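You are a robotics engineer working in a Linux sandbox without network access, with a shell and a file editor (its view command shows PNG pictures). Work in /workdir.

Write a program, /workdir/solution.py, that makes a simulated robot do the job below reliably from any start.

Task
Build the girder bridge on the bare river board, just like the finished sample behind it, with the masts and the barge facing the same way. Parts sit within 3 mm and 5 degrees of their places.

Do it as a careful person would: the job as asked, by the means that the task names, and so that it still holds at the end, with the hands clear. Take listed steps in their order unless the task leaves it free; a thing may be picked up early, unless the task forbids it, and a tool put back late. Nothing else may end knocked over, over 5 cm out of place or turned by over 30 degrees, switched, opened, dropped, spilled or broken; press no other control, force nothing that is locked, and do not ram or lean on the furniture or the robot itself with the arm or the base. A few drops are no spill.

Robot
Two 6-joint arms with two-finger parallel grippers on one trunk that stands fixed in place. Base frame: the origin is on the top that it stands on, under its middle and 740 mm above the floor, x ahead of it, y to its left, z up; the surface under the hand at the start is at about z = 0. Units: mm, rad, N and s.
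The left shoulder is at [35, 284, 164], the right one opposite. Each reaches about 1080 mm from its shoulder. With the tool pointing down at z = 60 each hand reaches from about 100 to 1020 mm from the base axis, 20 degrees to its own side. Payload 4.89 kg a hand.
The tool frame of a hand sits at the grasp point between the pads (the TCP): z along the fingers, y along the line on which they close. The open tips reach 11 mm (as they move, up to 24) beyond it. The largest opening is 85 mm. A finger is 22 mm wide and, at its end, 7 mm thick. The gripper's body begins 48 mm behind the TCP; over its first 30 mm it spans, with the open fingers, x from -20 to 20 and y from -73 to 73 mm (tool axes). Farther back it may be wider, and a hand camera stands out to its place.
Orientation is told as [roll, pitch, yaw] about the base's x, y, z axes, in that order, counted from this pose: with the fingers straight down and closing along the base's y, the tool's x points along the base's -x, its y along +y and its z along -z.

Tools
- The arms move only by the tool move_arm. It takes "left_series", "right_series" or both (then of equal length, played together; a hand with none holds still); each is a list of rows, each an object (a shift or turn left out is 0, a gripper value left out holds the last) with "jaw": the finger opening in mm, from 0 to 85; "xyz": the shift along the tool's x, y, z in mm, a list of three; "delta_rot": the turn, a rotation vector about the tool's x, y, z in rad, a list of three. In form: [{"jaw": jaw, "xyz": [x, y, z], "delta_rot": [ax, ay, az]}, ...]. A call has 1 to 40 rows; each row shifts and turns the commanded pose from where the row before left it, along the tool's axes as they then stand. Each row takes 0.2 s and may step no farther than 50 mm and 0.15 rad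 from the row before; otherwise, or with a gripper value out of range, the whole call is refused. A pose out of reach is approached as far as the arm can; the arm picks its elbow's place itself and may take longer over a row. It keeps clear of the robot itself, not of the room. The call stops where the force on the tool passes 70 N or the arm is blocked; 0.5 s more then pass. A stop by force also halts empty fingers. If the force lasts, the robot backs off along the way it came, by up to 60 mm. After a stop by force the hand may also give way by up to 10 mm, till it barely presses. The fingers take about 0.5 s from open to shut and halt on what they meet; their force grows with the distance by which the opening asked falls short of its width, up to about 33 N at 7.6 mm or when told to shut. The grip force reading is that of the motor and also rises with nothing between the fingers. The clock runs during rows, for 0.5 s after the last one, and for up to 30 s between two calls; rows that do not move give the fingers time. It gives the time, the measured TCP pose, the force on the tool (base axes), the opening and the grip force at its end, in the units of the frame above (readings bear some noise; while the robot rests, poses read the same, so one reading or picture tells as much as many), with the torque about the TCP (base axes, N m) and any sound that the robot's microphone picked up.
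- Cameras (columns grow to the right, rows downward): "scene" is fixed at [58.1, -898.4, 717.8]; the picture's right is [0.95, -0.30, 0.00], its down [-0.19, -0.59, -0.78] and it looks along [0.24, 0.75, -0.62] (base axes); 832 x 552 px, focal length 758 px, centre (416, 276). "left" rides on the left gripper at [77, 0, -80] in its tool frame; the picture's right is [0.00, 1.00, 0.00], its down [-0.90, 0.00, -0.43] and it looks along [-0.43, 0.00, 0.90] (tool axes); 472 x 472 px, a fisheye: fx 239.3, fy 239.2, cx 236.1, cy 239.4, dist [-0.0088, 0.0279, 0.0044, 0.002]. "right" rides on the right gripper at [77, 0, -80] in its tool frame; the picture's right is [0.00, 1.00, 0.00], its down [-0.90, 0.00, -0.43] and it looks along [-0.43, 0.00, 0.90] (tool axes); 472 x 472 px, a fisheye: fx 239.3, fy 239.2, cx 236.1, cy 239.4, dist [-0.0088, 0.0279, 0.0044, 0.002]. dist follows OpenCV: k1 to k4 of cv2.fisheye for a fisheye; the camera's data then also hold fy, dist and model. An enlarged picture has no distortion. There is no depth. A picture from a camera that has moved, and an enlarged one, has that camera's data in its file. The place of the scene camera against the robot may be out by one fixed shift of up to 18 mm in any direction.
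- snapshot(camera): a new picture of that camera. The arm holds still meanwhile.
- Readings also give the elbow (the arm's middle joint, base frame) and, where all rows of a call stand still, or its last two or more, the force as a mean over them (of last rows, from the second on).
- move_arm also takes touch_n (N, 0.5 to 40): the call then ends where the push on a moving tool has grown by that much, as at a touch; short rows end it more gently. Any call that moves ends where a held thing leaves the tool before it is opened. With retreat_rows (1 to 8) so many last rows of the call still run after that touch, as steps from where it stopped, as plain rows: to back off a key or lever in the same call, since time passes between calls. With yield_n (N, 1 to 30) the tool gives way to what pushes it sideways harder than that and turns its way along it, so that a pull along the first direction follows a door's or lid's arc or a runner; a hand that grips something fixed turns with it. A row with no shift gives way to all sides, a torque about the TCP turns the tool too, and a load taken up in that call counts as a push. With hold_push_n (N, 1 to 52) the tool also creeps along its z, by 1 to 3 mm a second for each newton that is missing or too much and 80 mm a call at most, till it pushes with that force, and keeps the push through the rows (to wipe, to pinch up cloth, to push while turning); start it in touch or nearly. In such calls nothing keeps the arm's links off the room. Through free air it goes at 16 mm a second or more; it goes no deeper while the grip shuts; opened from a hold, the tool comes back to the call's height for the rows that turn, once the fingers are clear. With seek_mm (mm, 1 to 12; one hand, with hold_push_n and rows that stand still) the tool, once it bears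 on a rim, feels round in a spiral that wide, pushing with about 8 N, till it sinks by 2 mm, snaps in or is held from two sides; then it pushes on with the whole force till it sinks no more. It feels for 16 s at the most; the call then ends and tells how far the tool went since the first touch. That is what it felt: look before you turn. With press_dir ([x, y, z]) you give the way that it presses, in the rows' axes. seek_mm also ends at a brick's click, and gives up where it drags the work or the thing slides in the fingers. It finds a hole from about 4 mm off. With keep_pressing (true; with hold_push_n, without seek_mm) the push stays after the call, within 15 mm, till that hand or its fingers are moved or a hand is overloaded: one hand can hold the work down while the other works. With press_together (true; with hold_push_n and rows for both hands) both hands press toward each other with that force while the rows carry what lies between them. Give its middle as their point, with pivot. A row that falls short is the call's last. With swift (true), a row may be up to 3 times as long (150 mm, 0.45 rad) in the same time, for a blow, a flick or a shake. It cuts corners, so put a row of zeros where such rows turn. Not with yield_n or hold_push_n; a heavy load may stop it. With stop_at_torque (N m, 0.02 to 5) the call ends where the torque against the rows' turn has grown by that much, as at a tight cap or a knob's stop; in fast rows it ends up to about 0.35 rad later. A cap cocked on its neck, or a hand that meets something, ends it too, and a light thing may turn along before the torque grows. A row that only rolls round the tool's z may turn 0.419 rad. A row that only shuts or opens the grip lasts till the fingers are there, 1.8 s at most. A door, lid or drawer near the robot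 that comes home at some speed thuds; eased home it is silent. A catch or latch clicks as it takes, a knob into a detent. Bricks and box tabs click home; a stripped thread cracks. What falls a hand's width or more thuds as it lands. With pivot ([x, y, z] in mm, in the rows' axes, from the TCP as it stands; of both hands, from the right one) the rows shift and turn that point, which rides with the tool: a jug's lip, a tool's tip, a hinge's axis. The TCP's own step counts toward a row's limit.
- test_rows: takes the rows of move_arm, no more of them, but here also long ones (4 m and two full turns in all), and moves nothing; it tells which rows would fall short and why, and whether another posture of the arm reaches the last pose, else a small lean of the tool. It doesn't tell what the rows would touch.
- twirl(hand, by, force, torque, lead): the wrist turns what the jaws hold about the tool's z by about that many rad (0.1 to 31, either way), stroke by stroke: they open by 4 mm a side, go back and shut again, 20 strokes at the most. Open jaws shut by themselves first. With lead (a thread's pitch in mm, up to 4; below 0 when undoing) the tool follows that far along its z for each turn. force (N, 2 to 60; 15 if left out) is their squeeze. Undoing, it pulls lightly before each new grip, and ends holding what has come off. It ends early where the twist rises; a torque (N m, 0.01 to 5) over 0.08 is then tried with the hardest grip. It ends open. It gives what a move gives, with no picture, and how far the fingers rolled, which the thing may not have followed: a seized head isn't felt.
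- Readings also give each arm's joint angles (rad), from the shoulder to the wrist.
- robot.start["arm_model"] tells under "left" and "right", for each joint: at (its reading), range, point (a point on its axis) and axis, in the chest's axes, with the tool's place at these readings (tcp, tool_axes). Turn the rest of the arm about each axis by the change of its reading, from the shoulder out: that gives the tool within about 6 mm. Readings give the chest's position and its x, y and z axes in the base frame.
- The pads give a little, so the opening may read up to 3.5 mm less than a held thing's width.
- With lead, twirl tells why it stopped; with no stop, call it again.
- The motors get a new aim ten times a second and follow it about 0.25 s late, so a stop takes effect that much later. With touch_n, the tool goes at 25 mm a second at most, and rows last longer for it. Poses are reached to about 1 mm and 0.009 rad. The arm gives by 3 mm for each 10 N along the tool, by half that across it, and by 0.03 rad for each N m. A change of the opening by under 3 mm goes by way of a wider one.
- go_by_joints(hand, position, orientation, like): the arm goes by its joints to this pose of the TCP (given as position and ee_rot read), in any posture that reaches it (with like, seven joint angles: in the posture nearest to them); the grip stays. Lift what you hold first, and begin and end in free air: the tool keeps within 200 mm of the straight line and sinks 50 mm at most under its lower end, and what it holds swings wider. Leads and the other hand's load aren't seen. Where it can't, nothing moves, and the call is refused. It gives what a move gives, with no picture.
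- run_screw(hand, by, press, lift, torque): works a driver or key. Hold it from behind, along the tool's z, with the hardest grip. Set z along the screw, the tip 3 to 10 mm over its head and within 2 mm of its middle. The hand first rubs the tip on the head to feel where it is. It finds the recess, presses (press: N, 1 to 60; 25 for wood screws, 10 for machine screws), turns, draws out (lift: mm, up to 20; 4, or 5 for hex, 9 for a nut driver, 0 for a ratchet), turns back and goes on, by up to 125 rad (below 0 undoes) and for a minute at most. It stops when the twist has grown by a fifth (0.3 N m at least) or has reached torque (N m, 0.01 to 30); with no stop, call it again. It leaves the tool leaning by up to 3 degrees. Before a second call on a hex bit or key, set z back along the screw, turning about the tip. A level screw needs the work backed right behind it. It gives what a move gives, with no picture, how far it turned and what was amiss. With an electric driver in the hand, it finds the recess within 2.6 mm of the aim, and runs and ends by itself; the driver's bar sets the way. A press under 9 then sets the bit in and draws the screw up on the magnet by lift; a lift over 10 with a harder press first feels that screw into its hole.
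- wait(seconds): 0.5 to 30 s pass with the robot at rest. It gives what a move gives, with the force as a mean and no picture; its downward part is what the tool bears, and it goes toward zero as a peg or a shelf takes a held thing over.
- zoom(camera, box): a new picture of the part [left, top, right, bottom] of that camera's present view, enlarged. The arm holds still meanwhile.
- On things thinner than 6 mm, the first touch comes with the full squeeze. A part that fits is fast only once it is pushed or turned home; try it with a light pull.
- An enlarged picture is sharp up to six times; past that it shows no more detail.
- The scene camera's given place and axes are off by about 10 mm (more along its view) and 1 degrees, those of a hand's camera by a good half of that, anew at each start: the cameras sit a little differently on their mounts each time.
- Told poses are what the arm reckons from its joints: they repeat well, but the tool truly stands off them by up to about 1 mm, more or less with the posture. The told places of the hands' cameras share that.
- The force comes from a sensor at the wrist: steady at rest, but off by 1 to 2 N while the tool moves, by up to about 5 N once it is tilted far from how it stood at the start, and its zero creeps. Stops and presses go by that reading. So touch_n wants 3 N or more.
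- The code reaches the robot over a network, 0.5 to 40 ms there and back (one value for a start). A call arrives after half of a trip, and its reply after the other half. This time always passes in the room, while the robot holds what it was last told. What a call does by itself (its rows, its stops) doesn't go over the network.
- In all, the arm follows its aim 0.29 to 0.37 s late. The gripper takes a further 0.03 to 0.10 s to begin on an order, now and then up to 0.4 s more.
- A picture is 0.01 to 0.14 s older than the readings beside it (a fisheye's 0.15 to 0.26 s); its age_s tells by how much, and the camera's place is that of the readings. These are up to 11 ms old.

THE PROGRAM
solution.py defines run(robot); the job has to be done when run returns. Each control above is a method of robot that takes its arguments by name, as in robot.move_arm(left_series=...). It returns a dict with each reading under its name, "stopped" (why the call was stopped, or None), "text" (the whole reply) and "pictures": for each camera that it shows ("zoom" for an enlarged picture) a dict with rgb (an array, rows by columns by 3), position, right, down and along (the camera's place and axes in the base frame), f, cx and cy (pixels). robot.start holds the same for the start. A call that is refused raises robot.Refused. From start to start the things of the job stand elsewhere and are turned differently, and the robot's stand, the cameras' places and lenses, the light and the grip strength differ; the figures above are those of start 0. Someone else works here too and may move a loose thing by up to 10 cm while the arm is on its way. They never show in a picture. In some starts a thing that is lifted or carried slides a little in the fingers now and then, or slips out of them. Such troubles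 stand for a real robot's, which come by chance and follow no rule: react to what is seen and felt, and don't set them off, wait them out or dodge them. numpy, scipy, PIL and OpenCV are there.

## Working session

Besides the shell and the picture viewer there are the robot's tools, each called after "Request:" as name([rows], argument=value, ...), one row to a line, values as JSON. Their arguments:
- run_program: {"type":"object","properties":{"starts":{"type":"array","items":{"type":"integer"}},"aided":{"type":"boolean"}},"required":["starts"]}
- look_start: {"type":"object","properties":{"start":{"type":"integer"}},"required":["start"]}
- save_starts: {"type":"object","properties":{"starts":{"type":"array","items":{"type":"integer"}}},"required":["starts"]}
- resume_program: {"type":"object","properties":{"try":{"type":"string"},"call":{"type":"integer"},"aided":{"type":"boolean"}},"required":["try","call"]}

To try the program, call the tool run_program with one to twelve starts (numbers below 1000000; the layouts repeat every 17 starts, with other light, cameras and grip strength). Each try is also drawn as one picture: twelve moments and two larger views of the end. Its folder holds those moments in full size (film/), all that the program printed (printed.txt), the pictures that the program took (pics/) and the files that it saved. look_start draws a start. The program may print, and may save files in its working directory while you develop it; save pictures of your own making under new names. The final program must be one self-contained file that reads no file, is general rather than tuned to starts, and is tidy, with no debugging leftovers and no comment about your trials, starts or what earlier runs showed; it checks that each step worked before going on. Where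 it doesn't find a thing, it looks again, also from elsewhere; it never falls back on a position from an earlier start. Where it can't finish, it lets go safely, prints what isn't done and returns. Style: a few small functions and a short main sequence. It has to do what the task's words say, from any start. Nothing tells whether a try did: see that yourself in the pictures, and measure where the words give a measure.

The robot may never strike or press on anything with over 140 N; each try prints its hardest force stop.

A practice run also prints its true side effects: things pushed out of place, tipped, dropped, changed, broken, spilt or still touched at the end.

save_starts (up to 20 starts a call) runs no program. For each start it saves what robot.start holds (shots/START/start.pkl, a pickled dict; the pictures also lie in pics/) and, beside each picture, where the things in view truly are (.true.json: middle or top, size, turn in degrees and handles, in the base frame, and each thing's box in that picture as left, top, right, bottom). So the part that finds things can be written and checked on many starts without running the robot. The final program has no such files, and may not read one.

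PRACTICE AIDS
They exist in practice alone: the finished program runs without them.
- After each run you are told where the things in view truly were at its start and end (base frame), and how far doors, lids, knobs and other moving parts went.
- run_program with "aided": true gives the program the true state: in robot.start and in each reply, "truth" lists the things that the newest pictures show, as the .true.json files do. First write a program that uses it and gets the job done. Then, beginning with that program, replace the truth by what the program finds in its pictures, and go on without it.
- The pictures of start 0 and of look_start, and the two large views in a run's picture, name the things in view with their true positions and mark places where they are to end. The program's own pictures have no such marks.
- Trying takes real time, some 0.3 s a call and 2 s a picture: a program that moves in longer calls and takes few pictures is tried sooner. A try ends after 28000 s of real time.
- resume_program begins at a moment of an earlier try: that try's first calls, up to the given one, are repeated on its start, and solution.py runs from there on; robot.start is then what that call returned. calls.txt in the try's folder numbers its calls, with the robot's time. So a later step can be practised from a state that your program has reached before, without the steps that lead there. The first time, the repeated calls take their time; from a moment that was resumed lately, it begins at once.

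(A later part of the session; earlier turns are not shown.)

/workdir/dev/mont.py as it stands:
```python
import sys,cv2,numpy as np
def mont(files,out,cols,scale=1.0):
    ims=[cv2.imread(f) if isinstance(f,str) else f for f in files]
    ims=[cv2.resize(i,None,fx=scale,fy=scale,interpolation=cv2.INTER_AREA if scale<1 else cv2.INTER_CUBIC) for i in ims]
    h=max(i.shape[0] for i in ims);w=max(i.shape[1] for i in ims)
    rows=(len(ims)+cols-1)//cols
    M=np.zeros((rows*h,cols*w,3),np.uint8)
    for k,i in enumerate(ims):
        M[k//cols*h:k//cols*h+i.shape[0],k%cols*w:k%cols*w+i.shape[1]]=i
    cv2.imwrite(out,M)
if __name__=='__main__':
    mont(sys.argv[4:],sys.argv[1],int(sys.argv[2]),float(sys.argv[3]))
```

```bash
cd /workdir; cat src/p3_fit.py src/p3b_find.py
```

```text
# ---------------------------------------------------------------- measuring by edges

HUES = {"wood": (0, 0), "stone": (-0.04, 0.11), "grey": (-0.15, 0.32), "green": (-0.45, 0.03),
        "red": (0.55, 0.12), "grass": (-0.3, -0.35), "water": (-0.45, 0.6)}


@dataclass
class View:
    """A picture without distortion, taken by a hand with its TCP at tool, past what blocks it."""
    rgb: np.ndarray
    f: float
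    centre: np.ndarray
    hand: "Hand"
    tool: np.ndarray
    blocking: list

    @property
    def T(self):
        return self.tool @ self.hand.mount

    def project(self, points):
        local = apply(inv(self.T), points)
        return self.centre + self.f * local[..., :2] / np.maximum(local[..., 2:], 1.0)

    def holds(self, pixels, margin=0):
        return ((pixels >= margin) & (pixels < np.array(self.rgb.shape[1::-1]) - 1 - margin)).all(-1)

    def sample(self, pixels):
        if not pixels.size:
            return np.zeros((*pixels.shape[:2], 3))
        return cv2.remap(self.rgb, pixels.astype(np.float32), None, cv2.INTER_LINEAR,
                         borderMode=cv2.BORDER_REPLICATE)

    def covered(self, bodies):
        """The pixels that show one of several (shape, pose) pairs."""
        mask = np.zeros(self.rgb.shape[:2], np.uint8)
        for shape, T in bodies:
            for points, _ in shape.solids:
                outline = cv2.convexHull(np.rint(self.project(apply(T, points))).astype(np.int32))
                cv2.fillConvexPoly(mask, outline, 1)
        return mask > 0

    def hues(self):
        """For each pixel the index of the nearest of HUES, which count from the table's own colour."""
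        logs = np.log(cv2.GaussianBlur(self.rgb, (0, 0), 1) + 4)
        hue, wood = logs[..., ::2] - logs[..., 1:2], np.array([0.2, -0.45])
        for radius in (0.2, 0.1, 0.05, 0.05):
            weights = self.rgb[..., 1] ** 2 * np.exp(-((hue - wood) ** 2).sum(2) / radius ** 2) + 1e-6
            wood = np.tensordot(weights, hue, 2) / weights.sum()
        distances = [((hue - wood - offset) ** 2).sum(2) for offset in HUES.values()]
        return np.argmin(distances, 0).astype(np.uint8)


def cast_all(bodies, eye, rays):
    """The nearest hit of each ray among several (shape, pose) pairs."""
    reach, normal, paint = map(np.array, zip(*[shape.cast(T, eye, rays) for shape, T in bodies]))
    first = reach.argmin(0), np.arange(len(rays))
    return reach[first], normal[first], paint[first]


def visible_edges(shape, T, view, others):
    """Indices of the edge pieces of a shape that should show in a view."""
    eye = view.T[:3, 3]
    sight = unit(shape.mids - apply(inv(T), eye))
    left, right = (shape.left * sight).sum(1) < 0, (shape.right * sight).sum(1) < 0
    sharp = (shape.left * shape.right).sum(1) < 0.8
    keep = np.flatnonzero(((left != right) | (left & sharp))
                          & view.holds(view.project(apply(T, shape.mids)), 4))
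    to_edge = apply(T, shape.mids[keep]) - eye
    aside = 0.15 * unit(np.cross(to_edge, shape.spans[keep] @ T[:3, :3].T))
    rays = unit(np.vstack([to_edge + aside, to_edge - aside]))
    reach, normal, paint = [a.reshape(2, len(keep), *a.shape[1:])
                            for a in cast_all([(shape, T), *others, *view.blocking], eye, rays)]
    distinct = ((paint[0] != paint[1]) | ((normal[0] * normal[1]).sum(1) < 0.9)
                | (abs(reach[0] - reach[1]) > 3))
    return keep[distinct & (abs(reach.min(0) - np.linalg.norm(to_edge, axis=1)) < 1.2)]


class Edges:
    """The colour steps that a view shows across a shape's edges, up to reach mm off."""

    def __init__(self, shape, T, view, others, reach):
        pieces = visible_edges(shape, T, view, others)
        self.view, self.points = view, apply(T, shape.mids[pieces])
        self.scale = view.f / np.linalg.norm(apply(T, shape.middle) - view.T[:3, 3])
        spans = shape.spans[pieces] @ T[:3, :3].T
        run = view.project(self.points + spans / 2) - view.project(self.points - spans / 2)
        self.across = unit(run[:, ::-1] * [1, -1])
        self.weights = np.minimum(np.linalg.norm(run, axis=1) / self.scale / 5, 1)
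        self.reach = int(reach * self.scale) + 3
        offsets = np.arange(-self.reach - 2, self.reach + 3)
        line = view.project(self.points)[:, None] + offsets[:, None] * self.across[:, None]
        colours = np.mean([view.sample(line + t * run[:, None])
                           for t in np.linspace(-0.42, 0.42, 9)], 0)
        step = (ndimage.gaussian_filter1d(colours, 0.9, axis=1, order=1)
                / (ndimage.gaussian_filter1d(colours, 3.0, axis=1) + 12))
        light = step.mean(2, keepdims=True)
        size = np.sqrt(light[..., 0] ** 2 + 6 * ((step - light) ** 2).sum(2))
        before, here, after = size[:, 1:-3], size[:, 2:-2], size[:, 3:-1]
        peak = (here > before) & (here >= after)
        self.offsets = offsets[2:-2] + peak * (after - before) / (
            2 * abs(2 * here - before - after) + 1e-9)
        self.strengths = peak * here ** 2 / (here ** 2 + 0.025 ** 2)

    def slopes(self, frame):
        """How far the pieces move across themselves, in pixels, for a twist in a frame."""
        local = apply(inv(self.view.T), self.points)
        push = np.c_[self.across, -(self.across * local[:, :2]).sum(1) / local[:, 2]]
        push = self.view.f / local[:, 2:] * push @ self.view.T[:3, :3].T @ frame[:3, :3]
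        return np.c_[push, np.cross(apply(inv(frame), self.points), push)]

    def votes(self, frame, twists, spread):
        """How well each of many twists lays the pieces on colour steps."""
        places = np.arange(-self.reach, self.reach + 1)
        bell = np.exp(-0.5 * ((places[:, None] - places) / max(spread * self.scale, 1)) ** 2)
        gains = np.minimum(self.strengths @ bell, 1) * self.weights[:, None]
        shifts = np.rint(twists @ self.slopes(frame).T).astype(int) + self.reach
        return gains[np.arange(len(gains)), shifts.clip(0, 2 * self.reach)].sum(1)

    def misses(self, spread):
        """For each piece, the offset of the steps near it and how sure they are."""
        near = self.strengths * np.exp(-0.5 * (self.offsets / max(spread * self.scale, 0.7)) ** 2)
        total = near.sum(1)
        return (near * self.offsets).sum(1) / (total + 1e-9), total / (total + 0.3) * self.weights


SCATTER = np.random.default_rng(0).normal(size=(4000, 6)).clip(-2.3, 2.3)


def leeway(shape, slack):
    """The play of a thing that rests on something level and may be off by slack mm."""
    return np.array([slack, slack, 0.7, 0.001, 0.001, slack / max(shape.high[:2] - shape.middle[:2])])


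def fit(shape, T, views, others, play, frame=None):
    """The pose near T at which a shape's edges match the views, and the share that match.

    play tells how far it may be off in the axes of frame, as a twist.
    """
    frame = pose(*apply(T, shape.middle)) if frame is None else frame
    views = [view for view in views if view.holds(view.project(apply(T, shape.mids))).any()]
    slack = max(*play[:3], *play[3:] * np.linalg.norm(shape.high - shape.middle) / 2)
    wide = [Edges(shape, T, view, others, 4 * slack) for view in views]
    moved = np.zeros(6)
    for narrowing in (1, 0.3):
        twists = moved + narrowing * SCATTER * play
        votes = sum(edges.votes(frame, twists, 0.35 * narrowing * slack) for edges in wide)
        moved = twists[np.argmax(votes - ((twists / play) ** 2).sum(1) / 8)]
    for spread in np.geomspace(max(slack / 5, 0.3), 0.2, 5):
        normal, pull, found, sought = np.diag(play ** -2.0), -moved / play ** 2, 0, 1e-9
        for view in views:
            edges = Edges(shape, frame @ twist(moved) @ inv(frame) @ T, view, others, 3 * spread)
            slopes, (offsets, sure) = edges.slopes(frame), edges.misses(spread)
            normal += slopes.T * sure @ slopes
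            pull += slopes.T * sure @ offsets
            found, sought = found + sure.sum(), sought + 0.75 * edges.weights.sum()
        moved = moved + np.linalg.solve(normal, pull)
    return frame @ twist(moved) @ inv(frame) @ T, found / max(sought, 8)


def calibrate(hand, T, views):
    """Correct a camera's mount until its views of the board agree; gives the board's pose."""
    points, told = BOARD.shape.mids[::5], hand.mount
    doubt = np.array([10, 10, 1, 0.002, 0.002, 0.05, 8, 8, 8, 0.02, 0.02, 0.02])

    def errors(change, seen):
        hand.mount = told @ twist(change[6:])
        board = apply(T @ twist(change[:6]), points)
        return np.concatenate([change / doubt] + [(view.project(board) - pixels)[view.holds(pixels)].ravel()
                                                  for view, pixels in zip(views, seen)])

    change = np.zeros(12)
    for slack in (9, 3, 1):
        play = slack * np.array([1, 1, 1, 0.002, 0.002, 0.003])
        poses = [fit(BOARD.shape, T @ twist(change[:6]), [view], [], play)[0] for view in views]
        seen = [view.project(apply(board, points)) for view, board in zip(views, poses)]
        change = least_squares(errors, change, args=[seen], loss="soft_l1", f_scale=0.5, x_scale=doubt).x
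        hand.mount = told @ twist(change[6:])
    return T @ twist(change[:6])


# ---------------------------------------------------------------- finding by colour

GOOD_MATCH, SURE_MATCH = 0.62, 0.85


def hue_signs(shape, rest):
    """Points that show a certain hue where a shape lies at rest: inside it and round it."""
    inside = apply(rest, shape.filling)
    ways = np.array(ring(0, 0, 0, 1, 24))
    outline = apply(rest, shape.mids) * [1, 1, 0]
    rim = outline[(outline @ ways.T).argmax(0)] + 7 * ways
    rim = np.vstack([rim, (rim + np.roll(rim, 1, 0)) / 2])
    rim[:, 2] = np.resize([0, inside[:, 2].max()], len(rim))
    hues = [shape.cast(rest, point + [0, 0, 500], np.array([[0, 0, -1.0]]))[2][0] for point in inside]
    hues = ["grey" if (shape.paints[0], hue) == ("red", "dark") else shape.paints[0] for hue in hues]
    return ([(point, hue, 0.6 / len(inside)) for point, hue in zip(inside, hues)]
            + [(point, "wood", 0.4 / len(rim)) for point in rim])


def hue_map(hue, z, views, masks, corner, cell, size):
    """A level map at a height: the share of the views that show a hue there."""
    plane = np.array([[cell, 0, corner[0]], [0, cell, corner[1]], [0, 0, z], [0, 0, 1]])
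    tally = np.zeros((*size[::-1], 2), np.float32)
    for view, free in zip(views, masks):
        lens = np.array([[view.f, 0, view.centre[0]], [0, view.f, view.centre[1]], [0, 0, 1]])
        marks = np.dstack([(view.hues == list(HUES).index(hue)) & free, free]).astype(np.float32)
        tally += cv2.warpPerspective(marks, lens @ inv(view.T)[:3] @ plane, tuple(size),
                                     flags=cv2.INTER_LINEAR | cv2.WARP_INVERSE_MAP)
    return (tally[..., 0] + 0.03) / (tally[..., 1] + 0.1)


def guesses(kind, rest, views, others, centre, reach):
    """The places within reach of a centre that look like a kind, best first, each as its scored poses."""
    low, high = np.subtract(centre[:2], reach), np.add(centre[:2], reach)
    points, hues, weights = zip(*hue_signs(kind.shape, rest))
    radius = np.linalg.norm(np.array(points)[:, :2], axis=1).max()
    cell = max(2.0, radius / 32)
    pad, (nx, ny) = int(radius / cell) + 1, np.ceil((high - low) / cell).astype(int)
    masks = [~view.covered([*others, *view.blocking]) for view in views]
    keys = [(hue, 4 * round(point[2] / 4)) for point, hue in zip(points, hues)]
    maps = {key: hue_map(*key, views, masks, low - pad * cell, cell, np.array([nx, ny]) + 2 * pad)
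            for key in set(keys)}
    yaws = np.radians(np.arange(0, 360 / len(kind.yaws), 5))
    scores = np.zeros((len(yaws), ny, nx), np.float32)
    for score, yaw in zip(scores, yaws):
        cells = np.rint(apply(pose(yaw=yaw), points)[:, :2] / cell).astype(int) + pad
        for (i, j), key, weight in zip(cells, keys, weights):
            score += weight * maps[key][j:j + ny, i:i + nx]
    free = np.ones((ny, nx), np.float32)
    for shape, T in others:
        cv2.fillConvexPoly(free, cv2.convexHull(np.int32((apply(T, shape.mids)[:, :2] - low) / cell)), 0)
    scores *= free
    best = scores.max(0)
    while best.max() > 0.5:
        j, i = np.unravel_index(best.argmax(), best.shape)
        near = np.s_[max(j - 15, 0):j + 16, max(i - 15, 0):i + 16]
        poses = []
        for first in range(0, len(yaws), 6):
            sector = scores[first:first + 6, near[0], near[1]]
            k, row, column = np.unravel_index(sector.argmax(), sector.shape)
            if sector.max() > best[j, i] - 0.08:
                spot = low + cell * np.array([near[1].start + column, near[0].start + row])
                poses.append((sector.max(), pose(*spot, 0, yaws[first + k]) @ rest))
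        yield sorted(poses, key=lambda scored: -scored[0])
        best[near] = 0


def turned_right(kind, T, views, others):
    """Of a pose and its turns about the part's own axis, the one that fits best, and its match."""
    yaws = np.arange(0, 2 * np.pi / len(kind.yaws), np.pi / 6 if kind is MAST else np.pi)
    return max((fit(kind.shape, T @ pose(yaw=yaw), views, others, leeway(kind.shape, 2)) for yaw in yaws),
               key=lambda result: result[1])


def find(kind, views, others, centre, reach):
    """The pose of the thing within reach of a centre that is most like a kind, or None."""
    best, best_worth = None, 0
    for poses in itertools.islice(guesses(kind, pose(), views, others, centre, reach), 5):
        for score, T in poses:
            if score + SURE_MATCH > best_worth:
                T, match = fit(kind.shape, T, views, others, leeway(kind.shape, 4))
                if score + match > best_worth:
                    best, best_worth = T, score + match
    if best is not None:
        best, match = turned_right(kind, best, views, others)
        return best if match > GOOD_MATCH else None
```

```bash
cd /workdir; cat src/p4_hand.py src/p5_bench.py
```

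```text
# ---------------------------------------------------------------- the hands

DOWN = np.diag([-1.0, 1, -1, 1])
WIDE_OPEN = 85.0


class Trouble(Exception):
    """A step did not work."""


def tip_length(width):
    """How far the fingertips reach beyond the TCP at an opening."""
    return np.sqrt(57.15 ** 2 - (width / 2 - 4.9) ** 2) - 32.6


def finger_boxes(width):
    tip = tip_length(width)
    links = [(11, 7.5, 38, 0), (7.5, 14, 44, 6), (18, 33, 60, 40)]
    return [box(both(x), (s * width / 2, s * (width / 2 + y)), (tip - back, tip - front), "hand")
            for x, y, back, front in links for s in both(1)] + [
        box(both(22), both(64 + width / 9), (-102, -50), "hand")]


@functools.cache
def fingers(width):
    return Shape(finger_boxes(width), piece=100)


@functools.cache
def hull(width):
    """Points all through the gripper and its camera, and round the wrist."""
    body = [box(both(38), both(45), (-170, -70), "hand"), box((-57, 105), both(15), (-130, -85), "hand")]
    grids = [np.meshgrid(*[np.linspace(a, b, int((b - a) / 8) + 2)
                           for a, b in zip(corners.min(0), corners.max(0))])
             for corners, _ in finger_boxes(width) + body]
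    return np.vstack([np.reshape(grid, (3, -1)).T for grid in grids] + [ring(0, 0, -242, 65)])


class Hand:
    """One arm: T is its TCP's pose; mount and held are its camera's and its load's, in the tool frame."""

    def __init__(self, robot, side):
        self.robot, self.side = robot, side
        self.base = np.add(robot.start["chest position"], robot.start["arm_model"][side]["point"][0])
        self.outward = np.sign(self.base[1])
        self.read(robot.start)
        self.lens = robot.start["pictures"][side]
        self.mount = inv(self.T) @ camera_pose(self.lens)
        self.told_axes = self.mount[:3, :3].copy()
        self.load = self.held = None

    def read(self, reply):
        self.T = pose(*reply[self.side + "_position"], *reply[self.side + "_ee_rot"][::-1]) @ DOWN
        self.force = np.array(reply[self.side + "_force"])
        self.width = reply[self.side + "_width"]

    def heading(self, wrist):
        """The direction of the arm's plane for a place of the wrist."""
        x, y = wrist[:2] - self.base[:2]
        return np.arctan2(y, x) + self.outward * np.arcsin(min(134 / np.hypot(x, y), 1))

    def reaches(self, T):
        wrist = apply(T, (0, 0, -242))
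        across = pose(yaw=self.heading(wrist))[:3, 1]
        ahead = unit(np.cross(T[:3, 2], across))
        span = wrist - 100 * ahead + 134 * self.outward * across - self.base
        spin = np.arctan2(ahead @ T[:3, 1], -ahead @ T[:3, 0])
        return (np.linalg.norm((wrist - self.base)[:2]) > 235 and np.linalg.norm(span) < 803
                and abs(spin) < 2.95)

    def arc(self, start, goal):
        """Poses that swing round the arm's base from start to goal, within the wrist's range."""
        def polar(T):
            x, y = T[:2, 3] - self.base[:2]
            roll, pitch, yaw = Rotation.from_matrix((T @ DOWN)[:3, :3]).as_euler("xyz")
            return np.array([np.hypot(x, y), np.arctan2(y, x), T[2, 3],
                             wrap(yaw - self.heading(T[:3, 3])), pitch, roll])

        a, b = polar(start), polar(goal)
        poses = []
        for radius, bearing, z, spin, pitch, roll in np.linspace(
                a, b, 2 + int(np.max(abs(b - a) * [0.025, 9, 0.025, 9, 9, 9]))):
            x, y = self.base[:2] + radius * np.array([np.cos(bearing), np.sin(bearing)])
            poses.append(pose(x, y, z, spin + self.heading(np.array([x, y])), pitch, roll) @ DOWN)
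        return poses

    def rows(self, poses, step=45, swing=0.14):
        """The rows that lead along straight lines through poses."""
        rows = []
        for start, goal in zip([self.T, *poses], poses):
            shift, turn = np.split(untwist(inv(start) @ goal), 2)
            count = int(max(np.linalg.norm(shift) / step, np.linalg.norm(turn) / swing)) + 1
            rows += [{"xyz": Rotation.from_rotvec(-turn * i / count).apply(shift / count).tolist(),
                      "delta_rot": (turn / count).tolist()} for i in range(count)]
        return rows

    def can_go(self, poses):
        """Whether the robot itself finds these poses in reach, one after the other."""
        rows = self.rows(poses[::-1][::len(poses) // 20 + 1][::-1], 1000, 3)
        return "fall short" not in self.robot.test_rows(**{self.side + "_series": rows})["text"]

    def move(self, *poses, jaw=None, step=45, **options):
        """Go through poses and come to rest; tells why the arm stopped early, if it did."""
        rows = self.rows(poses, step) + [{"xyz": [0, 0, 0]}] * 3
        if jaw is not None:
            rows[0] = {**rows[0], "jaw": float(jaw)}
        for first in range(0, len(rows), 40):
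            reply = self.robot.move_arm(**{self.side + "_series": rows[first:first + 40]}, **options)
            self.read(reply)
            if reply["stopped"]:
                return reply["stopped"]

    def go(self, *poses, **options):
        stopped = self.move(*poses, **options)
        if stopped:
            raise Trouble(f"the {self.side} arm stopped: {stopped}")

    def settle(self, T):
        """Come as near to a pose as the arm's steps allow."""
        for _ in range(4):
            self.go(T)
            if np.abs(self.T - T)[:2, 3].max() < 0.55 and gap(self.T, T)[1] < 0.007:
                return
        if gap(self.T, T)[0] > 3:
            raise Trouble(f"the {self.side} arm falls short")

    def set_jaw(self, width):
        self.read(self.robot.move_arm(**{self.side + "_series": [{"jaw": float(width)}] * 3}))

    @property
    def holding(self):
        return self.load is not None and self.width > 2

    def let_go(self):
        self.set_jaw(min(self.width + 12, WIDE_OPEN))
        self.load = None

    def outline(self):
        """Points all over the gripper and what it holds, in the tool frame."""
        load = [apply(self.held, self.load.kind.shape.mids)] if self.load else []
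        return np.vstack([hull(round(self.width)), *load])

    def facing(self, point, distance, yaw, pitch=0.0):
        """The pose from which the camera looks straight at a point."""
        camera = pose(*point, yaw, pitch) @ DOWN
        camera[:3, :3] = camera[:3, :3] @ self.mount[:3, :3]
        return camera @ pose(z=-distance) @ inv(self.mount)

    def look(self, points):
        """An enlarged picture that shows the points, as far as a narrow one can."""
        local = apply(inv(self.T @ self.mount), points)
        flat = np.clip(local[:, :2] / np.maximum(local[:, 2:], 1), -0.9, 0.9)
        middle, half = (flat.min(0) + flat.max(0)) / 2, max(np.ptp(flat, axis=0).max() / 2, 0.17)
        corners = middle + half * np.array([[(x, y) for x in both(1)] for y in both(1)])
        off_axis = np.arctan(np.linalg.norm(corners, axis=-1, keepdims=True))
        bent = off_axis * np.polyval([*self.lens["dist"][::-1], 1], off_axis ** 2)
        pixels = self.lens["f"] * bent * unit(corners) + [self.lens["cx"], self.lens["cy"]]
        sides = pixels[:, 0, 0].max(), pixels[0, :, 1].max(), pixels[:, 1, 0].min(), pixels[1, :, 1].min()
        box = [int(np.clip(side, 0, len(self.lens["rgb"]))) for side in sides]
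        picture = self.robot.zoom(camera=self.side, box=box)["pictures"]["zoom"]
        tool = self.T.copy()
        tool[:3, :3] = camera_pose(picture)[:3, :3] @ self.told_axes.T
        load = [(self.load.kind.shape, tool @ self.held)] if self.load else []
        return View(picture["rgb"].astype(np.float32), picture["f"],
                    np.array([picture["cx"], picture["cy"]]) - 0.5, self, tool,
                    [(fingers(round(self.width)), tool), *load])


def camera_pose(picture):
    axes = np.transpose([picture[name] for name in ("right", "down", "along")])
    return twist(np.r_[picture["position"], Rotation.from_matrix(axes).as_rotvec()])



# ---------------------------------------------------------------- the bench

FOOT = Shape([post(62, 230), post(78, 30)], piece=100)
TRUNK = Shape([post(70, 130)], piece=100)
CRUISE = 100


class Relief:
    """How high things stand over the table, each made wider by a margin."""

    def __init__(self, bodies, margin):
        heights = np.zeros((1500, 1000), np.float32)
        solids = [apply(T, points) for shape, T in bodies for points, _ in shape.solids]
        for points in sorted(solids, key=lambda points: points[:, 2].max()):
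            cv2.fillConvexPoly(heights, cv2.convexHull(self.cells(points)), points[:, 2].max())
        self.heights = cv2.dilate(heights, cv2.getStructuringElement(cv2.MORPH_ELLIPSE, (margin | 1,) * 2))

    @staticmethod
    def cells(points):
        return np.rint(points[:, :2] / 2 + (400, 750)).astype(np.int32).clip(0, (999, 1499))

    def rise(self, points):
        """How far points have to go up to be clear."""
        return (self.heights[tuple(self.cells(points).T[::-1])] - points[:, 2]).max()


class Bench:
    """The table: what is known to stand on it, and the ways of the hands over it."""

    def __init__(self, robot):
        self.hands = [Hand(robot, side) for side in ("left", "right")]
        self.board, self.sample = Part(BOARD, seat=pose()), Part(SAMPLE)
        self.places, self.loose = design(self.board), []
        self.back = 580
        self.active = None

    def bodies(self, *skip):
        parts = [self.board, self.sample, *self.places, *self.loose]
        return ([(part.kind.shape, part.T) for part in parts if part.T is not None and part not in skip]
                + [(FOOT, pose(*hand.base[:2])) for hand in self.hands] + [(TRUNK, pose())])

    def above(self, hand, poses):
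        """The lowest height at which a hand can pass through poses, well clear of everything."""
        relief, outline = Relief(self.bodies(), 24), hand.outline()
        clouds = [apply(T, outline) for T in poses]
        return max(T[2, 3] + max(relief.rise(cloud) + 15, CRUISE - cloud[:, 2].min())
                   for T, cloud in zip(poses, clouds))

    def route(self, hand, goal):
        """Poses that lead up, across and down to a goal."""
        way, outline = hand.arc(hand.T, goal), hand.outline()
        for T in way[1:]:
            T[0, 3] -= max(0, apply(T, outline)[:, 0].max() - self.back)
        level = max(self.above(hand, way), hand.T[2, 3], goal[2, 3])
        return [pose(z=level - T[2, 3]) @ T for T in way] + [goal]

    def park(self, hand):
        goal = pose(*hand.base[:2], 400, 2.4 * hand.outward) @ pose(400, 0, 0, 0.35 * hand.outward) @ DOWN
        if gap(hand.T, goal)[0] > 20:
            hand.go(*self.route(hand, goal))

    def use(self, hand):
        """Give one hand the table to itself."""
        for other in self.hands:
            if other is not hand:
                self.park(other)
        self.active = hand

    def nearest(self, point):
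        """The hand to send to a point; the one at work is preferred."""
        return min(self.hands, key=lambda hand: np.linalg.norm(point - hand.base) - 300 * (hand is self.active))

    def travel(self, hand, goal, jaw=None):
        """Bring a hand to a pose; tells whether it could."""
        if not hand.reaches(goal) or apply(goal, hand.outline())[:, 0].max() > self.back:
            return False
        self.use(hand)
        route = self.route(hand, goal)
        if not hand.can_go(route):
            return False
        hand.go(*route, jaw=jaw)
        return True

    def views(self, hand, vantages, points, count):
        """Views of points from so many of the vantages, each raised till it is clear."""
        views = []
        for T in vantages:
            if len(views) < count and self.travel(hand, pose(z=max(self.above(hand, [T]) - T[2, 3], 0)) @ T):
                views.append(hand.look(points))
        return views


# ---------------------------------------------------------------- getting to know the table

def around(point, half, height=0):
    return point + box(both(half), both(half), (0, height), "")[0]


def corners(part, margin=8):
    shape = part.kind.shape
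    return apply(part.T, box(*np.transpose([shape.low - margin, shape.high + margin]), "")[0])


def find_board(bench):
    views = []
    for hand in bench.hands:
        for y in hand.outward * np.array([600, 200]):
            views += bench.views(hand, [pose(400, y, 400, 0, 0.3) @ DOWN], around((350, y, 0), 330), 1)
    for poses in guesses(BOARD, pose(), views, bench.bodies(), (400, 0), (300, 900)):
        return poses[0][1]
    raise Trouble("the river board is not found")


def tune_camera(bench, hand):
    """Calibrate a hand's camera on the board, and tell the board's two ends apart."""
    board, views = bench.board, []
    for along, distance, yaw, pitch in ((-110, 220, 0, 0), (110, 220, 0, 0), (90, 260, 1.3, 0), (-90, 260, 1.3, 0),
                                        (0, 330, 0, 0.4), (-90, 260, -1.3, 0), (90, 260, -1.3, 0),
                                        (110, 320, -0.6, -0.25), (-110, 320, -0.6, -0.25),
                                        (-110, 320, 0.6, -0.25), (110, 320, 0.6, -0.25)):
        aim = apply(board.T, (along, 0, 0))
        views += bench.views(hand, [hand.facing(aim, distance, yaw, pitch)], around(aim, 120), 1)
    if len(views) < 3:
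        raise Trouble(f"the {hand.side} camera does not get to see the board")
    for _ in range(2):
        board.T = calibrate(hand, board.T, views)
        board.T = max((fit(BOARD.shape, board.T @ pose(yaw=yaw), views, [], leeway(BOARD.shape, 1))
                       for yaw in (0, np.pi)), key=lambda result: result[1])[0]


def read_sample(bench):
    """Find the sample, and turn the places of the masts and the barge as it shows them."""
    behind, sample, views = bench.board.T[:3, 3] + (330, 0, 60), bench.sample, []
    for aim in behind + np.outer(both(100), (0, 1, 0)):
        hand = bench.nearest(aim)
        views += bench.views(hand, [hand.facing(aim, 420, 0, -0.2)], around(aim, 160, 60), 1)
    sample.T = find(SAMPLE, views, bench.bodies(), behind, 150)
    if sample.T is None:
        raise Trouble("the finished sample is not found")
    bench.back = corners(sample, 0)[:, 0].max() - 5
    for place in bench.places:
        if place.kind in (BARGE, MAST):
            shape, shown = place.kind.shape, Part(place.kind, sample.T @ ON_PLINTH @ place.seat)
            aim = apply(shown.T, shape.middle)
            hand = bench.nearest(aim)
            views = bench.views(hand, [hand.facing(aim, 280, yaw, -0.3) for yaw in (-0.4, 0.4, 0)],
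                                corners(shown, 30), 2)
            yaws = np.arange(0, 2 * np.pi, np.pi if place.kind is BARGE else np.pi / 2)
            matches = [fit(shape, shown.T @ pose(yaw=yaw), views, bench.bodies(), leeway(shape, 1))[1]
                       for yaw in yaws]
            note("sample", place.kind.name, np.array(matches))
            place.seat = place.seat @ pose(yaw=yaws[np.argmax(matches - 0.1 * (yaws > 0))])


def remeasure(bench, part, views, slack):
    """Correct a part's pose from views; tells whether they show it there."""
    T, match = fit(part.kind.shape, part.T, views, bench.bodies(part), leeway(part.kind.shape, slack))
    note("  remeasure", part.kind.name, show(T), match)
    if match > GOOD_MATCH:
        part.T = T
    return match > GOOD_MATCH


def measure_bridge(bench, views, reach=0):
    """Correct the poses of the board and all on it; with a reach, it is sought if it has moved."""
    built = [bench.board, *[place for place in bench.places if place.T is not None]]
    back, others = inv(bench.board.T), bench.bodies(*built)
    bridge = assembly("bridge", [(part.kind.shape, back @ part.T) for part in built])
    T, match = fit(bridge.shape, bench.board.T, views, others, leeway(bridge.shape, 3))
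    note("  bridge", show(T), match)
    if match < GOOD_MATCH:
        T = find(bridge, views, others, bench.board.T[:3, 3], reach) if reach else None
    if T is None:
        raise Trouble("the river board is not where it was")
    for part in built:
        part.T = T @ back @ part.T


def sweep(bench, turn):
    """Views from high above of the table round the board, with the hand at a turn."""
    views = []
    spots = bench.board.T[:3, 3] + np.outer(np.arange(-450, 451, 150), (0, 1, 0))
    for spot in spots[::-int(bench.active.outward)]:
        hand = bench.nearest(spot)
        for ahead, pitch in ((-110, 0.6), (190, 0.05)):
            aim = spot + (ahead, 0, 0)
            views += bench.views(hand, [hand.facing(aim, 500, turn, pitch)], around(aim, 200), 1)
    return views


def take_stock(bench, turn=0.0):
    """See what still stands where it was known to, and find the other parts, large ones first."""
    views = sweep(bench, turn)
    measure_bridge(bench, views, 130)
    bench.loose = [part for part in bench.loose if remeasure(bench, part, views, 2)]
    for kind in (DECK, ABUTMENT, GIRDER, BRACE, PIER, BARGE, MAST):
        wanted = sum(place.kind is kind and place.T is None for place in bench.places)
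        for _ in range(wanted - sum(part.kind is kind for part in bench.loose)):
            T = find(kind, views, bench.bodies(), bench.board.T[:3, 3] + (50, 0, 0), (350, 530))
            note("  stock", kind.name, T is not None and show(T))
            if T is not None:
                bench.loose.append(Part(kind, T))


def survey(bench):
    bench.board.T = find_board(bench)
    for hand in bench.hands[::-1]:
        tune_camera(bench, hand)
    read_sample(bench)
    take_stock(bench)
```

```bash
cd /workdir; cat src/p6_job.py; cat dev/main.py dev/hooks.py dev/env.py
```

```text
# ---------------------------------------------------------------- choosing a grip

@dataclass
class Grip:
    """A way for a hand to hold a part: tool is the TCP's pose in the part's frame."""
    hand: Hand
    part: Part
    tool: np.ndarray
    width: float
    cost: float

    @property
    def opening(self):
        return round(self.width + 12)


def grips(hand, part):
    for rank, (x, z, yaw, width) in enumerate(part.kind.grips):
        for flip, lean in itertools.product((0, np.pi), (0, 0.3, -0.3, 0.55, -0.55)):
            tips = pose(x, 0, z + 11 * abs(np.sin(lean)), yaw + flip, lean) @ DOWN
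            yield Grip(hand, part, tips @ pose(z=-tip_length(width)), width, rank + 15 * abs(lean))


def hindrance(bench, reliefs, grip, T):
    """What speaks against holding a part at T with a grip; infinite where that cannot be done."""
    tool = T @ grip.tool
    if not all(grip.hand.reaches(pose(z=up) @ tool) for up in (0, 160)):
        return np.inf
    cloud = apply(tool, hull(grip.opening))
    if cloud[:, 0].max() > bench.back:
        return np.inf
    return next((cost for relief, cost in reliefs if relief.rise(cloud) < 0), np.inf)


def clearances(bench, *skip):
    return [(Relief(bench.bodies(*skip), margin), cost) for margin, cost in ((14, 0), (8, 3), (3, 12))]


def choose_grip(bench, parts, hands, goal):
    """The best grip on one of the parts with which it can also be set down at a goal, or None."""
    choices = []
    for part in parts:
        reliefs = clearances(bench, part)
        for grip in itertools.chain(*[grips(hand, part) for hand in hands]):
            cost = grip.cost + 2 * (grip.hand is not bench.active) + hindrance(bench, reliefs, grip, part.T)
            if cost < np.inf:
                cost += min(hindrance(bench, reliefs, grip, goal @ pose(yaw=yaw)) for yaw in part.kind.yaws)
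            if cost < np.inf:
                choices.append((cost + np.linalg.norm(goal[:2, 3] - part.T[:2, 3]) / 500, grip))
    return min(choices, key=lambda choice: choice[0], default=(0, None))[1]


# ---------------------------------------------------------------- picking up

def look_at(bench, hand, part, tool, count=2):
    """Views of a part from either side of a pose of the tool."""
    offsets = [(0, 60), (0, -60), (50, 0), (-50, 0), (0, 0)]
    return bench.views(hand, [tool @ pose(*offset) for offset in offsets], corners(part, 25), count)


def pick(bench, grip, views):
    hand, part = grip.hand, grip.part
    tool = part.T @ grip.tool
    hover = pose(z=corners(part, 12)[:, 2].max() - apply(tool, hull(grip.opening))[:, 2].min()) @ tool
    if not bench.travel(hand, hover, jaw=grip.opening):
        raise Trouble(f"the {hand.side} hand does not get to the {part.kind.name}")
    view = hand.look(corners(part))
    if not remeasure(bench, part, [view], 3) or not remeasure(bench, part, [*views, view], 1):
        raise Trouble(f"the {part.kind.name} is no longer there")
    tool = part.T @ grip.tool
    hand.settle(pose(z=hand.T[2, 3] - tool[2, 3]) @ tool)
    hand.go(tool, step=5, touch_n=8)
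    hand.settle(tool)
    hand.set_jaw(0)
    note("  grip", dd(inv(tool) @ hand.T), hand.width, hand.force)
    if not -4 < hand.width - grip.width < 2:
        raise Trouble(f"the fingers missed the {part.kind.name}")
    uncentred = untwist(inv(hand.T) @ tool) * (1, 0, 1, 0, 1, 0)
    hand.load, hand.held = part, twist(uncentred) @ inv(grip.tool)
    bench.loose.remove(part)


def measure_load(bench, hand, view):
    """Find how the load lies in the fingers: it has slid along them, or else in any way."""
    view, shape = replace(view, blocking=view.blocking[:1]), hand.load.kind.shape
    plays = np.array([(0.03, 0.4, 4, 0.005, 0.03, 0.005), (8, 0.4, 8, 0.005, 0.2, 0.005)])
    results = [fit(shape, view.tool @ hand.held, [view], bench.bodies(), play, view.tool) for play in plays]
    for T, match in results: note("  load", dd(inv(view.tool) @ T @ inv(hand.held)), match)
    T, match = results[int(results[1][1] > results[0][1] + 0.04)]
    if match < GOOD_MATCH:
        raise Trouble(f"the {hand.load.kind.name} is not as it should be in the hand")
    hand.held = inv(view.tool) @ T


# ---------------------------------------------------------------- putting in place

HOVER = 13
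NUDGES = [(0, 0)] + [(r * np.cos(a), r * np.sin(a)) for r, first in ((1.2, 0), (2, 0.5))
                     for a in np.pi * (np.array([0, 1, 0.5, 1.5]) + first / 2)]


def measure_site(bench, place, views):
    """Measure the parts that carry a place; gives the pose that their pegs ask for."""
    measure_bridge(bench, views)
    for support in place.supports:
        remeasure(bench, support, views, 0.7)
    holes = np.array([(x, y, 0.0) for x, y in place.kind.holes])
    T = place.supports[0].T @ inv(place.supports[0].seat) @ place.seat
    misses = []
    for hole in apply(place.seat, holes):
        under = min(place.supports, key=lambda support: np.linalg.norm(support.seat[:3, 3] - hole))
        misses.append(apply(inv(T) @ under.T @ inv(under.seat), hole))
    misses = misses - holes
    return T @ pose(*misses.mean(0), np.cross(holes, misses)[:, 2].sum() / ((holes ** 2).sum() + 1))


def best_turn(bench, grip, goal):
    """Of the turns that leave a part as it is, the one with which it is best set down at a goal."""
    reliefs = clearances(bench, grip.part)
    return min((pose(yaw=yaw) for yaw in grip.part.kind.yaws),
               key=lambda turn: hindrance(bench, reliefs, grip, goal @ turn))


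def carry(bench, hand, goal, rise):
    """Bring the load to some way above a goal, and see how it lies in the hand."""
    if not bench.travel(hand, pose(z=rise) @ goal @ inv(hand.held)):
        raise Trouble(f"the {hand.side} hand does not get there with the {hand.load.kind.name}")
    view = hand.look(corners(Part(hand.load.kind, goal), 15))
    measure_load(bench, hand, view)
    return view


def lower(hand, goal, rise):
    """Let the load down gently on a goal; tells how far above it the load is stopped."""
    tool = goal @ inv(hand.held)
    hand.settle(pose(z=rise) @ tool)
    note("  settled", dd(inv(goal) @ hand.T @ hand.held), hand.force)
    stopped = hand.move(pose(z=-rise - 4) @ hand.T, step=1, touch_n=8)
    note("  down", dd(inv(goal) @ hand.T @ hand.held), hand.force, bool(stopped))
    if not stopped or not hand.holding:
        raise Trouble("the part in the hand is lost or meets nothing")
    return hand.T[2, 3] - tool[2, 3]


def put(bench, grip, place, views):
    hand, turn = grip.hand, best_turn(bench, grip, bench.board.T @ place.seat)
    view = carry(bench, hand, measure_site(bench, place, views) @ turn, HOVER + 6)
    goal = measure_site(bench, place, [*views, view])
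    for nudge in NUDGES:
        if lower(hand, goal @ pose(*nudge) @ turn, HOVER - 2) < 2:
            hand.let_go()
            place.T = goal
            return
        hand.go(pose(z=6) @ hand.T)
    raise Trouble(f"the {place.kind.name} does not go onto its pegs")


def verify(bench, place, views):
    """Make sure that a part sits in its place."""
    seen = remeasure(bench, place, views, 2)
    distance, angle = gap(bench.board.T @ place.seat, place.T)
    note("  placed", dd(inv(bench.board.T @ place.seat) @ place.T))
    if not seen or distance > 2.5 or angle > 0.07:
        place.T = None
        raise Trouble(f"the {place.kind.name} does not sit in its place")


def build(bench, place):
    kind, goal = place.kind, bench.board.T @ place.seat
    grip = choose_grip(bench, [part for part in bench.loose if part.kind is kind], bench.hands, goal)
    if grip is None:
        raise Trouble(f"there is no {kind.name} that can be brought to its place")
    part, hand = grip.part, grip.hand
    note(place.kind.name, hand.side, show(part.T), "cost", grip.cost)
    site_views = look_at(bench, hand, Part(kind, goal), goal @ best_turn(bench, grip, goal) @ grip.tool)
    views = look_at(bench, hand, part, part.T @ grip.tool)
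    T = find(kind, views, bench.bodies(part), part.T[:3, 3], 30)
    if T is None:
        raise Trouble(f"the {kind.name} is no longer there")
    part.T = T
    note("  found", show(part.T))
    grip = choose_grip(bench, [part], [hand], goal)
    if grip is None:
        raise Trouble(f"the {kind.name} needs another grip")
    pick(bench, grip, views)
    put(bench, grip, place, site_views)
    verify(bench, place, look_at(bench, hand, place, hand.T, 1))


def free_hand(bench):
    hand = bench.active
    note("  free", hand.holding, hand.T[:3, 3], hand.width)
    if hand.holding:
        raise SystemExit("still holding")
    hand.load = None
    hand.go(pose(z=max(bench.above(hand, [hand.T]) - hand.T[2, 3], 0)) @ hand.T, jaw=min(hand.width + 12, WIDE_OPEN))
    hand.set_jaw(WIDE_OPEN)


def run(robot):
    bench = Bench(robot)
    try:
        survey(bench)
    finally:
        _pk.dump({h.side: h.mount for h in bench.hands}, open('mounts.pkl', 'wb'))
    note('board', show(bench.board.T), 'sample', show(bench.sample.T), len(bench.loose))
    for place in bench.places:
        for attempt in range(3):
            if any(s.T is None for s in place.supports) or (attempt > 1 and not any(p.kind is place.kind for p in bench.loose)):
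                break
            try:
                build(bench, place)
                break
            except Trouble as trouble:
                note('TROUBLE', trouble)
                _EV.append(f'{len(_LOG)} {place.kind.name}: {str(trouble)[:90]}')
                free_hand(bench)
                take_stock(bench, 0.3 * attempt)
    print(' ' * 900)
    print('\n'.join(_EV))
    print('NOT DONE', [p.kind.name for p in bench.places if p.T is None])


# ---- dev hooks
import pickle as _pk, time as _tm, sys as _sys, base64 as _b64
np.set_printoptions(suppress=True, precision=2, linewidth=200)
_LOG, _EV, _CALLS, _CK, _T0 = [], [], [0], {}, _tm.time()
_KINDS = {k.name: k for k in (PIER, BARGE, ABUTMENT, DECK, BRACE, MAST, GIRDER, BOARD, SAMPLE)}
def note(*a):
    with open('log.txt', 'a') as f:
        print(f'[c{_CALLS[0]} v{len(_LOG)} {_tm.time() - _T0:.0f}s]', *[round(float(x), 2) if isinstance(x, (float, np.floating)) else x for x in a], file=f)
def show(T):
    return f"({T[0,3]:.1f},{T[1,3]:.1f},{T[2,3]:.1f},{np.degrees(yaw_of(T)):.1f}" + (f" tilt {np.degrees(np.arccos(T[2,2])):.0f})" if T[2,2] < .999 else ")")
def dd(T):
    return untwist(T) * [1, 1, 1, 57.3, 57.3, 57.3]
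class _Proxy:
    def __init__(self, robot): self._r, self.start = robot, robot.start
    def __getattr__(self, name):
        def call(**kw):
            _CALLS[0] += 1
            reply = getattr(self._r, name)(**kw)
            text = reply.get('text', '')
            if name == 'test_rows' and 'fall short' in text: note('  >> test', text[:400].replace('\n', ' '))
            elif name != 'test_rows' and name != 'zoom':
                for line in text.split('\n'):
                    if any(w in line.lower() for w in ('sound', 'thud', 'click')) or (reply.get('stopped') and reply['stopped'] in line and 'as much as was asked' not in line):
                        note('  >>', line[:260], reply.get('time_s'))
            return reply
        return call
_look = Hand.look
def _logged_look(self, points):
    v = _look(self, points)
    who = [_sys._getframe(i).f_code.co_name for i in (1, 2)]
    _LOG.append(dict(side=self.side, f=v.f, centre=v.centre, tool=v.tool, width=self.width, mount=self.mount.copy(), who=who[1] if who[0] == 'views' else who[0],
                     past=[(self.load.kind.name, v.blocking[1][1])] if self.load else []))
    _pk.dump(_LOG, open('views.pkl', 'wb'))
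    return v
Hand.look = _logged_look
_init = Bench.__init__
_RESUME = None
def _bench_init(self, robot):
    robot = _Proxy(robot)
    if _RESUME:
        S = _pk.loads(_b64.b64decode(_RESUME)); now = robot._r.wait(seconds=0.5); _CALLS[0] = S['call'] + 1
        for side in S['start']['pictures']: S['start']['pictures'][side]['rgb'] = np.zeros((472, 1))
        robot.start = S['start']
    _init(self, robot)
    if _RESUME:
        for h, m in zip(self.hands, S['mounts']): h.mount = m; h.read(now)
        self.board.T, self.sample.T, self.back, self.active = S['board'], S['sample'], S['back'], self.hands[S['active']]
        for p, (T, seat) in zip(self.places, S['places']): p.T, p.seat = T, seat
        self.loose = [Part(_KINDS[n], T) for n, T in S['loose']]
Bench.__init__ = _bench_init
def checkpoint(b):
    st = {k: v for k, v in b.hands[0].robot.start.items() if k not in ('pictures', 'text', 'truth')}
    st['pictures'] = {s: {k: v for k, v in b.hands[0].robot.start['pictures'][s].items() if k != 'rgb'} for s in ('left', 'right')}
    _CK[_CALLS[0]] = _pk.dumps(dict(call=_CALLS[0], start=st, mounts=[h.mount for h in b.hands], board=b.board.T, sample=b.sample.T, back=b.back, active=b.hands.index(b.active),
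        places=[(p.T, p.seat) for p in b.places], loose=[(p.kind.name, p.T) for p in b.loose]))
    _pk.dump(_CK, open('checkpoints.pkl', 'wb'))
    note('checkpoint')
# offline helpers: load source parts, recorded views, truth
import sys,glob,pickle,json,time,re,os
sys.path.insert(0,'/workdir/dev')
from mont import mont
for _f in sorted(glob.glob('/workdir/src/p*.py')): exec(compile(open(_f).read(),_f,'exec'))
np.set_printoptions(suppress=True,precision=2,linewidth=200)
class H: pass
def note(*a): print(*a)
KINDS={k.name:k for k in (PIER,BARGE,ABUTMENT,DECK,BRACE,MAST,GIRDER,BOARD)}
def load(run,final=True):
    L=pickle.load(open(f'/workdir/runs/{run}/views.pkl','rb'));F=sorted(glob.glob(f'/workdir/runs/{run}/pics/*_zoom.png'),key=lambda f:int(os.path.basename(f).split('_')[0]))
    assert len(F)==len(L),(len(F),len(L))
    hands={};V=[]
    for l,f in zip(L,F):
        if l['side'] not in hands:
            h=hands[l['side']]=H();h.side=l['side'];h.mount=l['mount'];h.first=l['mount'].copy()
            h.lens={'rgb':cv2.imread(f'/workdir/runs/{run}/pics/000_{h.side}.png')[...,::-1]}
            if 'wood_colour' in globals(): h.wood=wood_colour(h.lens['rgb'])
        h=hands[l['side']]
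        if final: h.mount=l['mount']
        v=View(cv2.imread(f)[...,::-1].astype(np.float32),l['f'],l['centre'],h,l['tool'],[(fingers(round(l['width'])),l['tool'])]+[(KINDS[n].shape,T) for n,T in l.get('past',[])]);v.who=l['who'];v.file=f;v.log=l;V.append(v)
    return V,hands
NAMES={'stone pier':PIER,'red barge':BARGE,'stone abutment':ABUTMENT,'track deck':DECK,'green top brace':BRACE,'catenary mast':MAST,'green side girder':GIRDER,'river board':BOARD}
BOARDS={2:(329,0),5:(329,0),6:(329,-500),10:(329,100),12:(329,0),14:(229,0)}
def truth(start):
    s=start%17;T={}
    for c in ['scene','left','right']:
        for t in json.load(open(f'/workdir/shots/{s}/pics/000_{c}.true.json'))['things']:
            if t['name'] in NAMES: T[t['name'],tuple(t['centre'])]=t
    out=[]
    for (n,c),t in sorted(T.items()):
        k=NAMES[n];out.append(Part(k,pose(c[0],c[1],0,np.radians(t['yaw']))@pose(*-k.shape.middle[:2])))
    if s==7: out.append(Part(GIRDER,pose(159,-269,0,np.radians(-73))@pose(*-GIRDER.shape.middle[:2])))
    if not any(p.kind is BOARD for p in out): out.append(Part(BOARD,pose(*BOARDS[s],0,-np.pi/2)))
    return out
def draw(v,bodies,k=2,others=()):
    im=cv2.resize(v.rgb[...,::-1].astype(np.uint8),None,fx=k,fy=k,interpolation=cv2.INTER_CUBIC)
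    for i,(S,T) in enumerate(bodies):
        e=visible_edges(S,T,v,[b for j,b in enumerate(bodies) if j!=i]+list(others))
        for a,b in zip(v.project(apply(T,S.mids[e]-S.spans[e]*.3)),v.project(apply(T,S.mids[e]+S.spans[e]*.3))):
            cv2.line(im,tuple(((a*k+(k-1)/2)*16).astype(int)),tuple(((b*k+(k-1)/2)*16).astype(int)),(255,0,255),1,cv2.LINE_AA,4)
    return im
```

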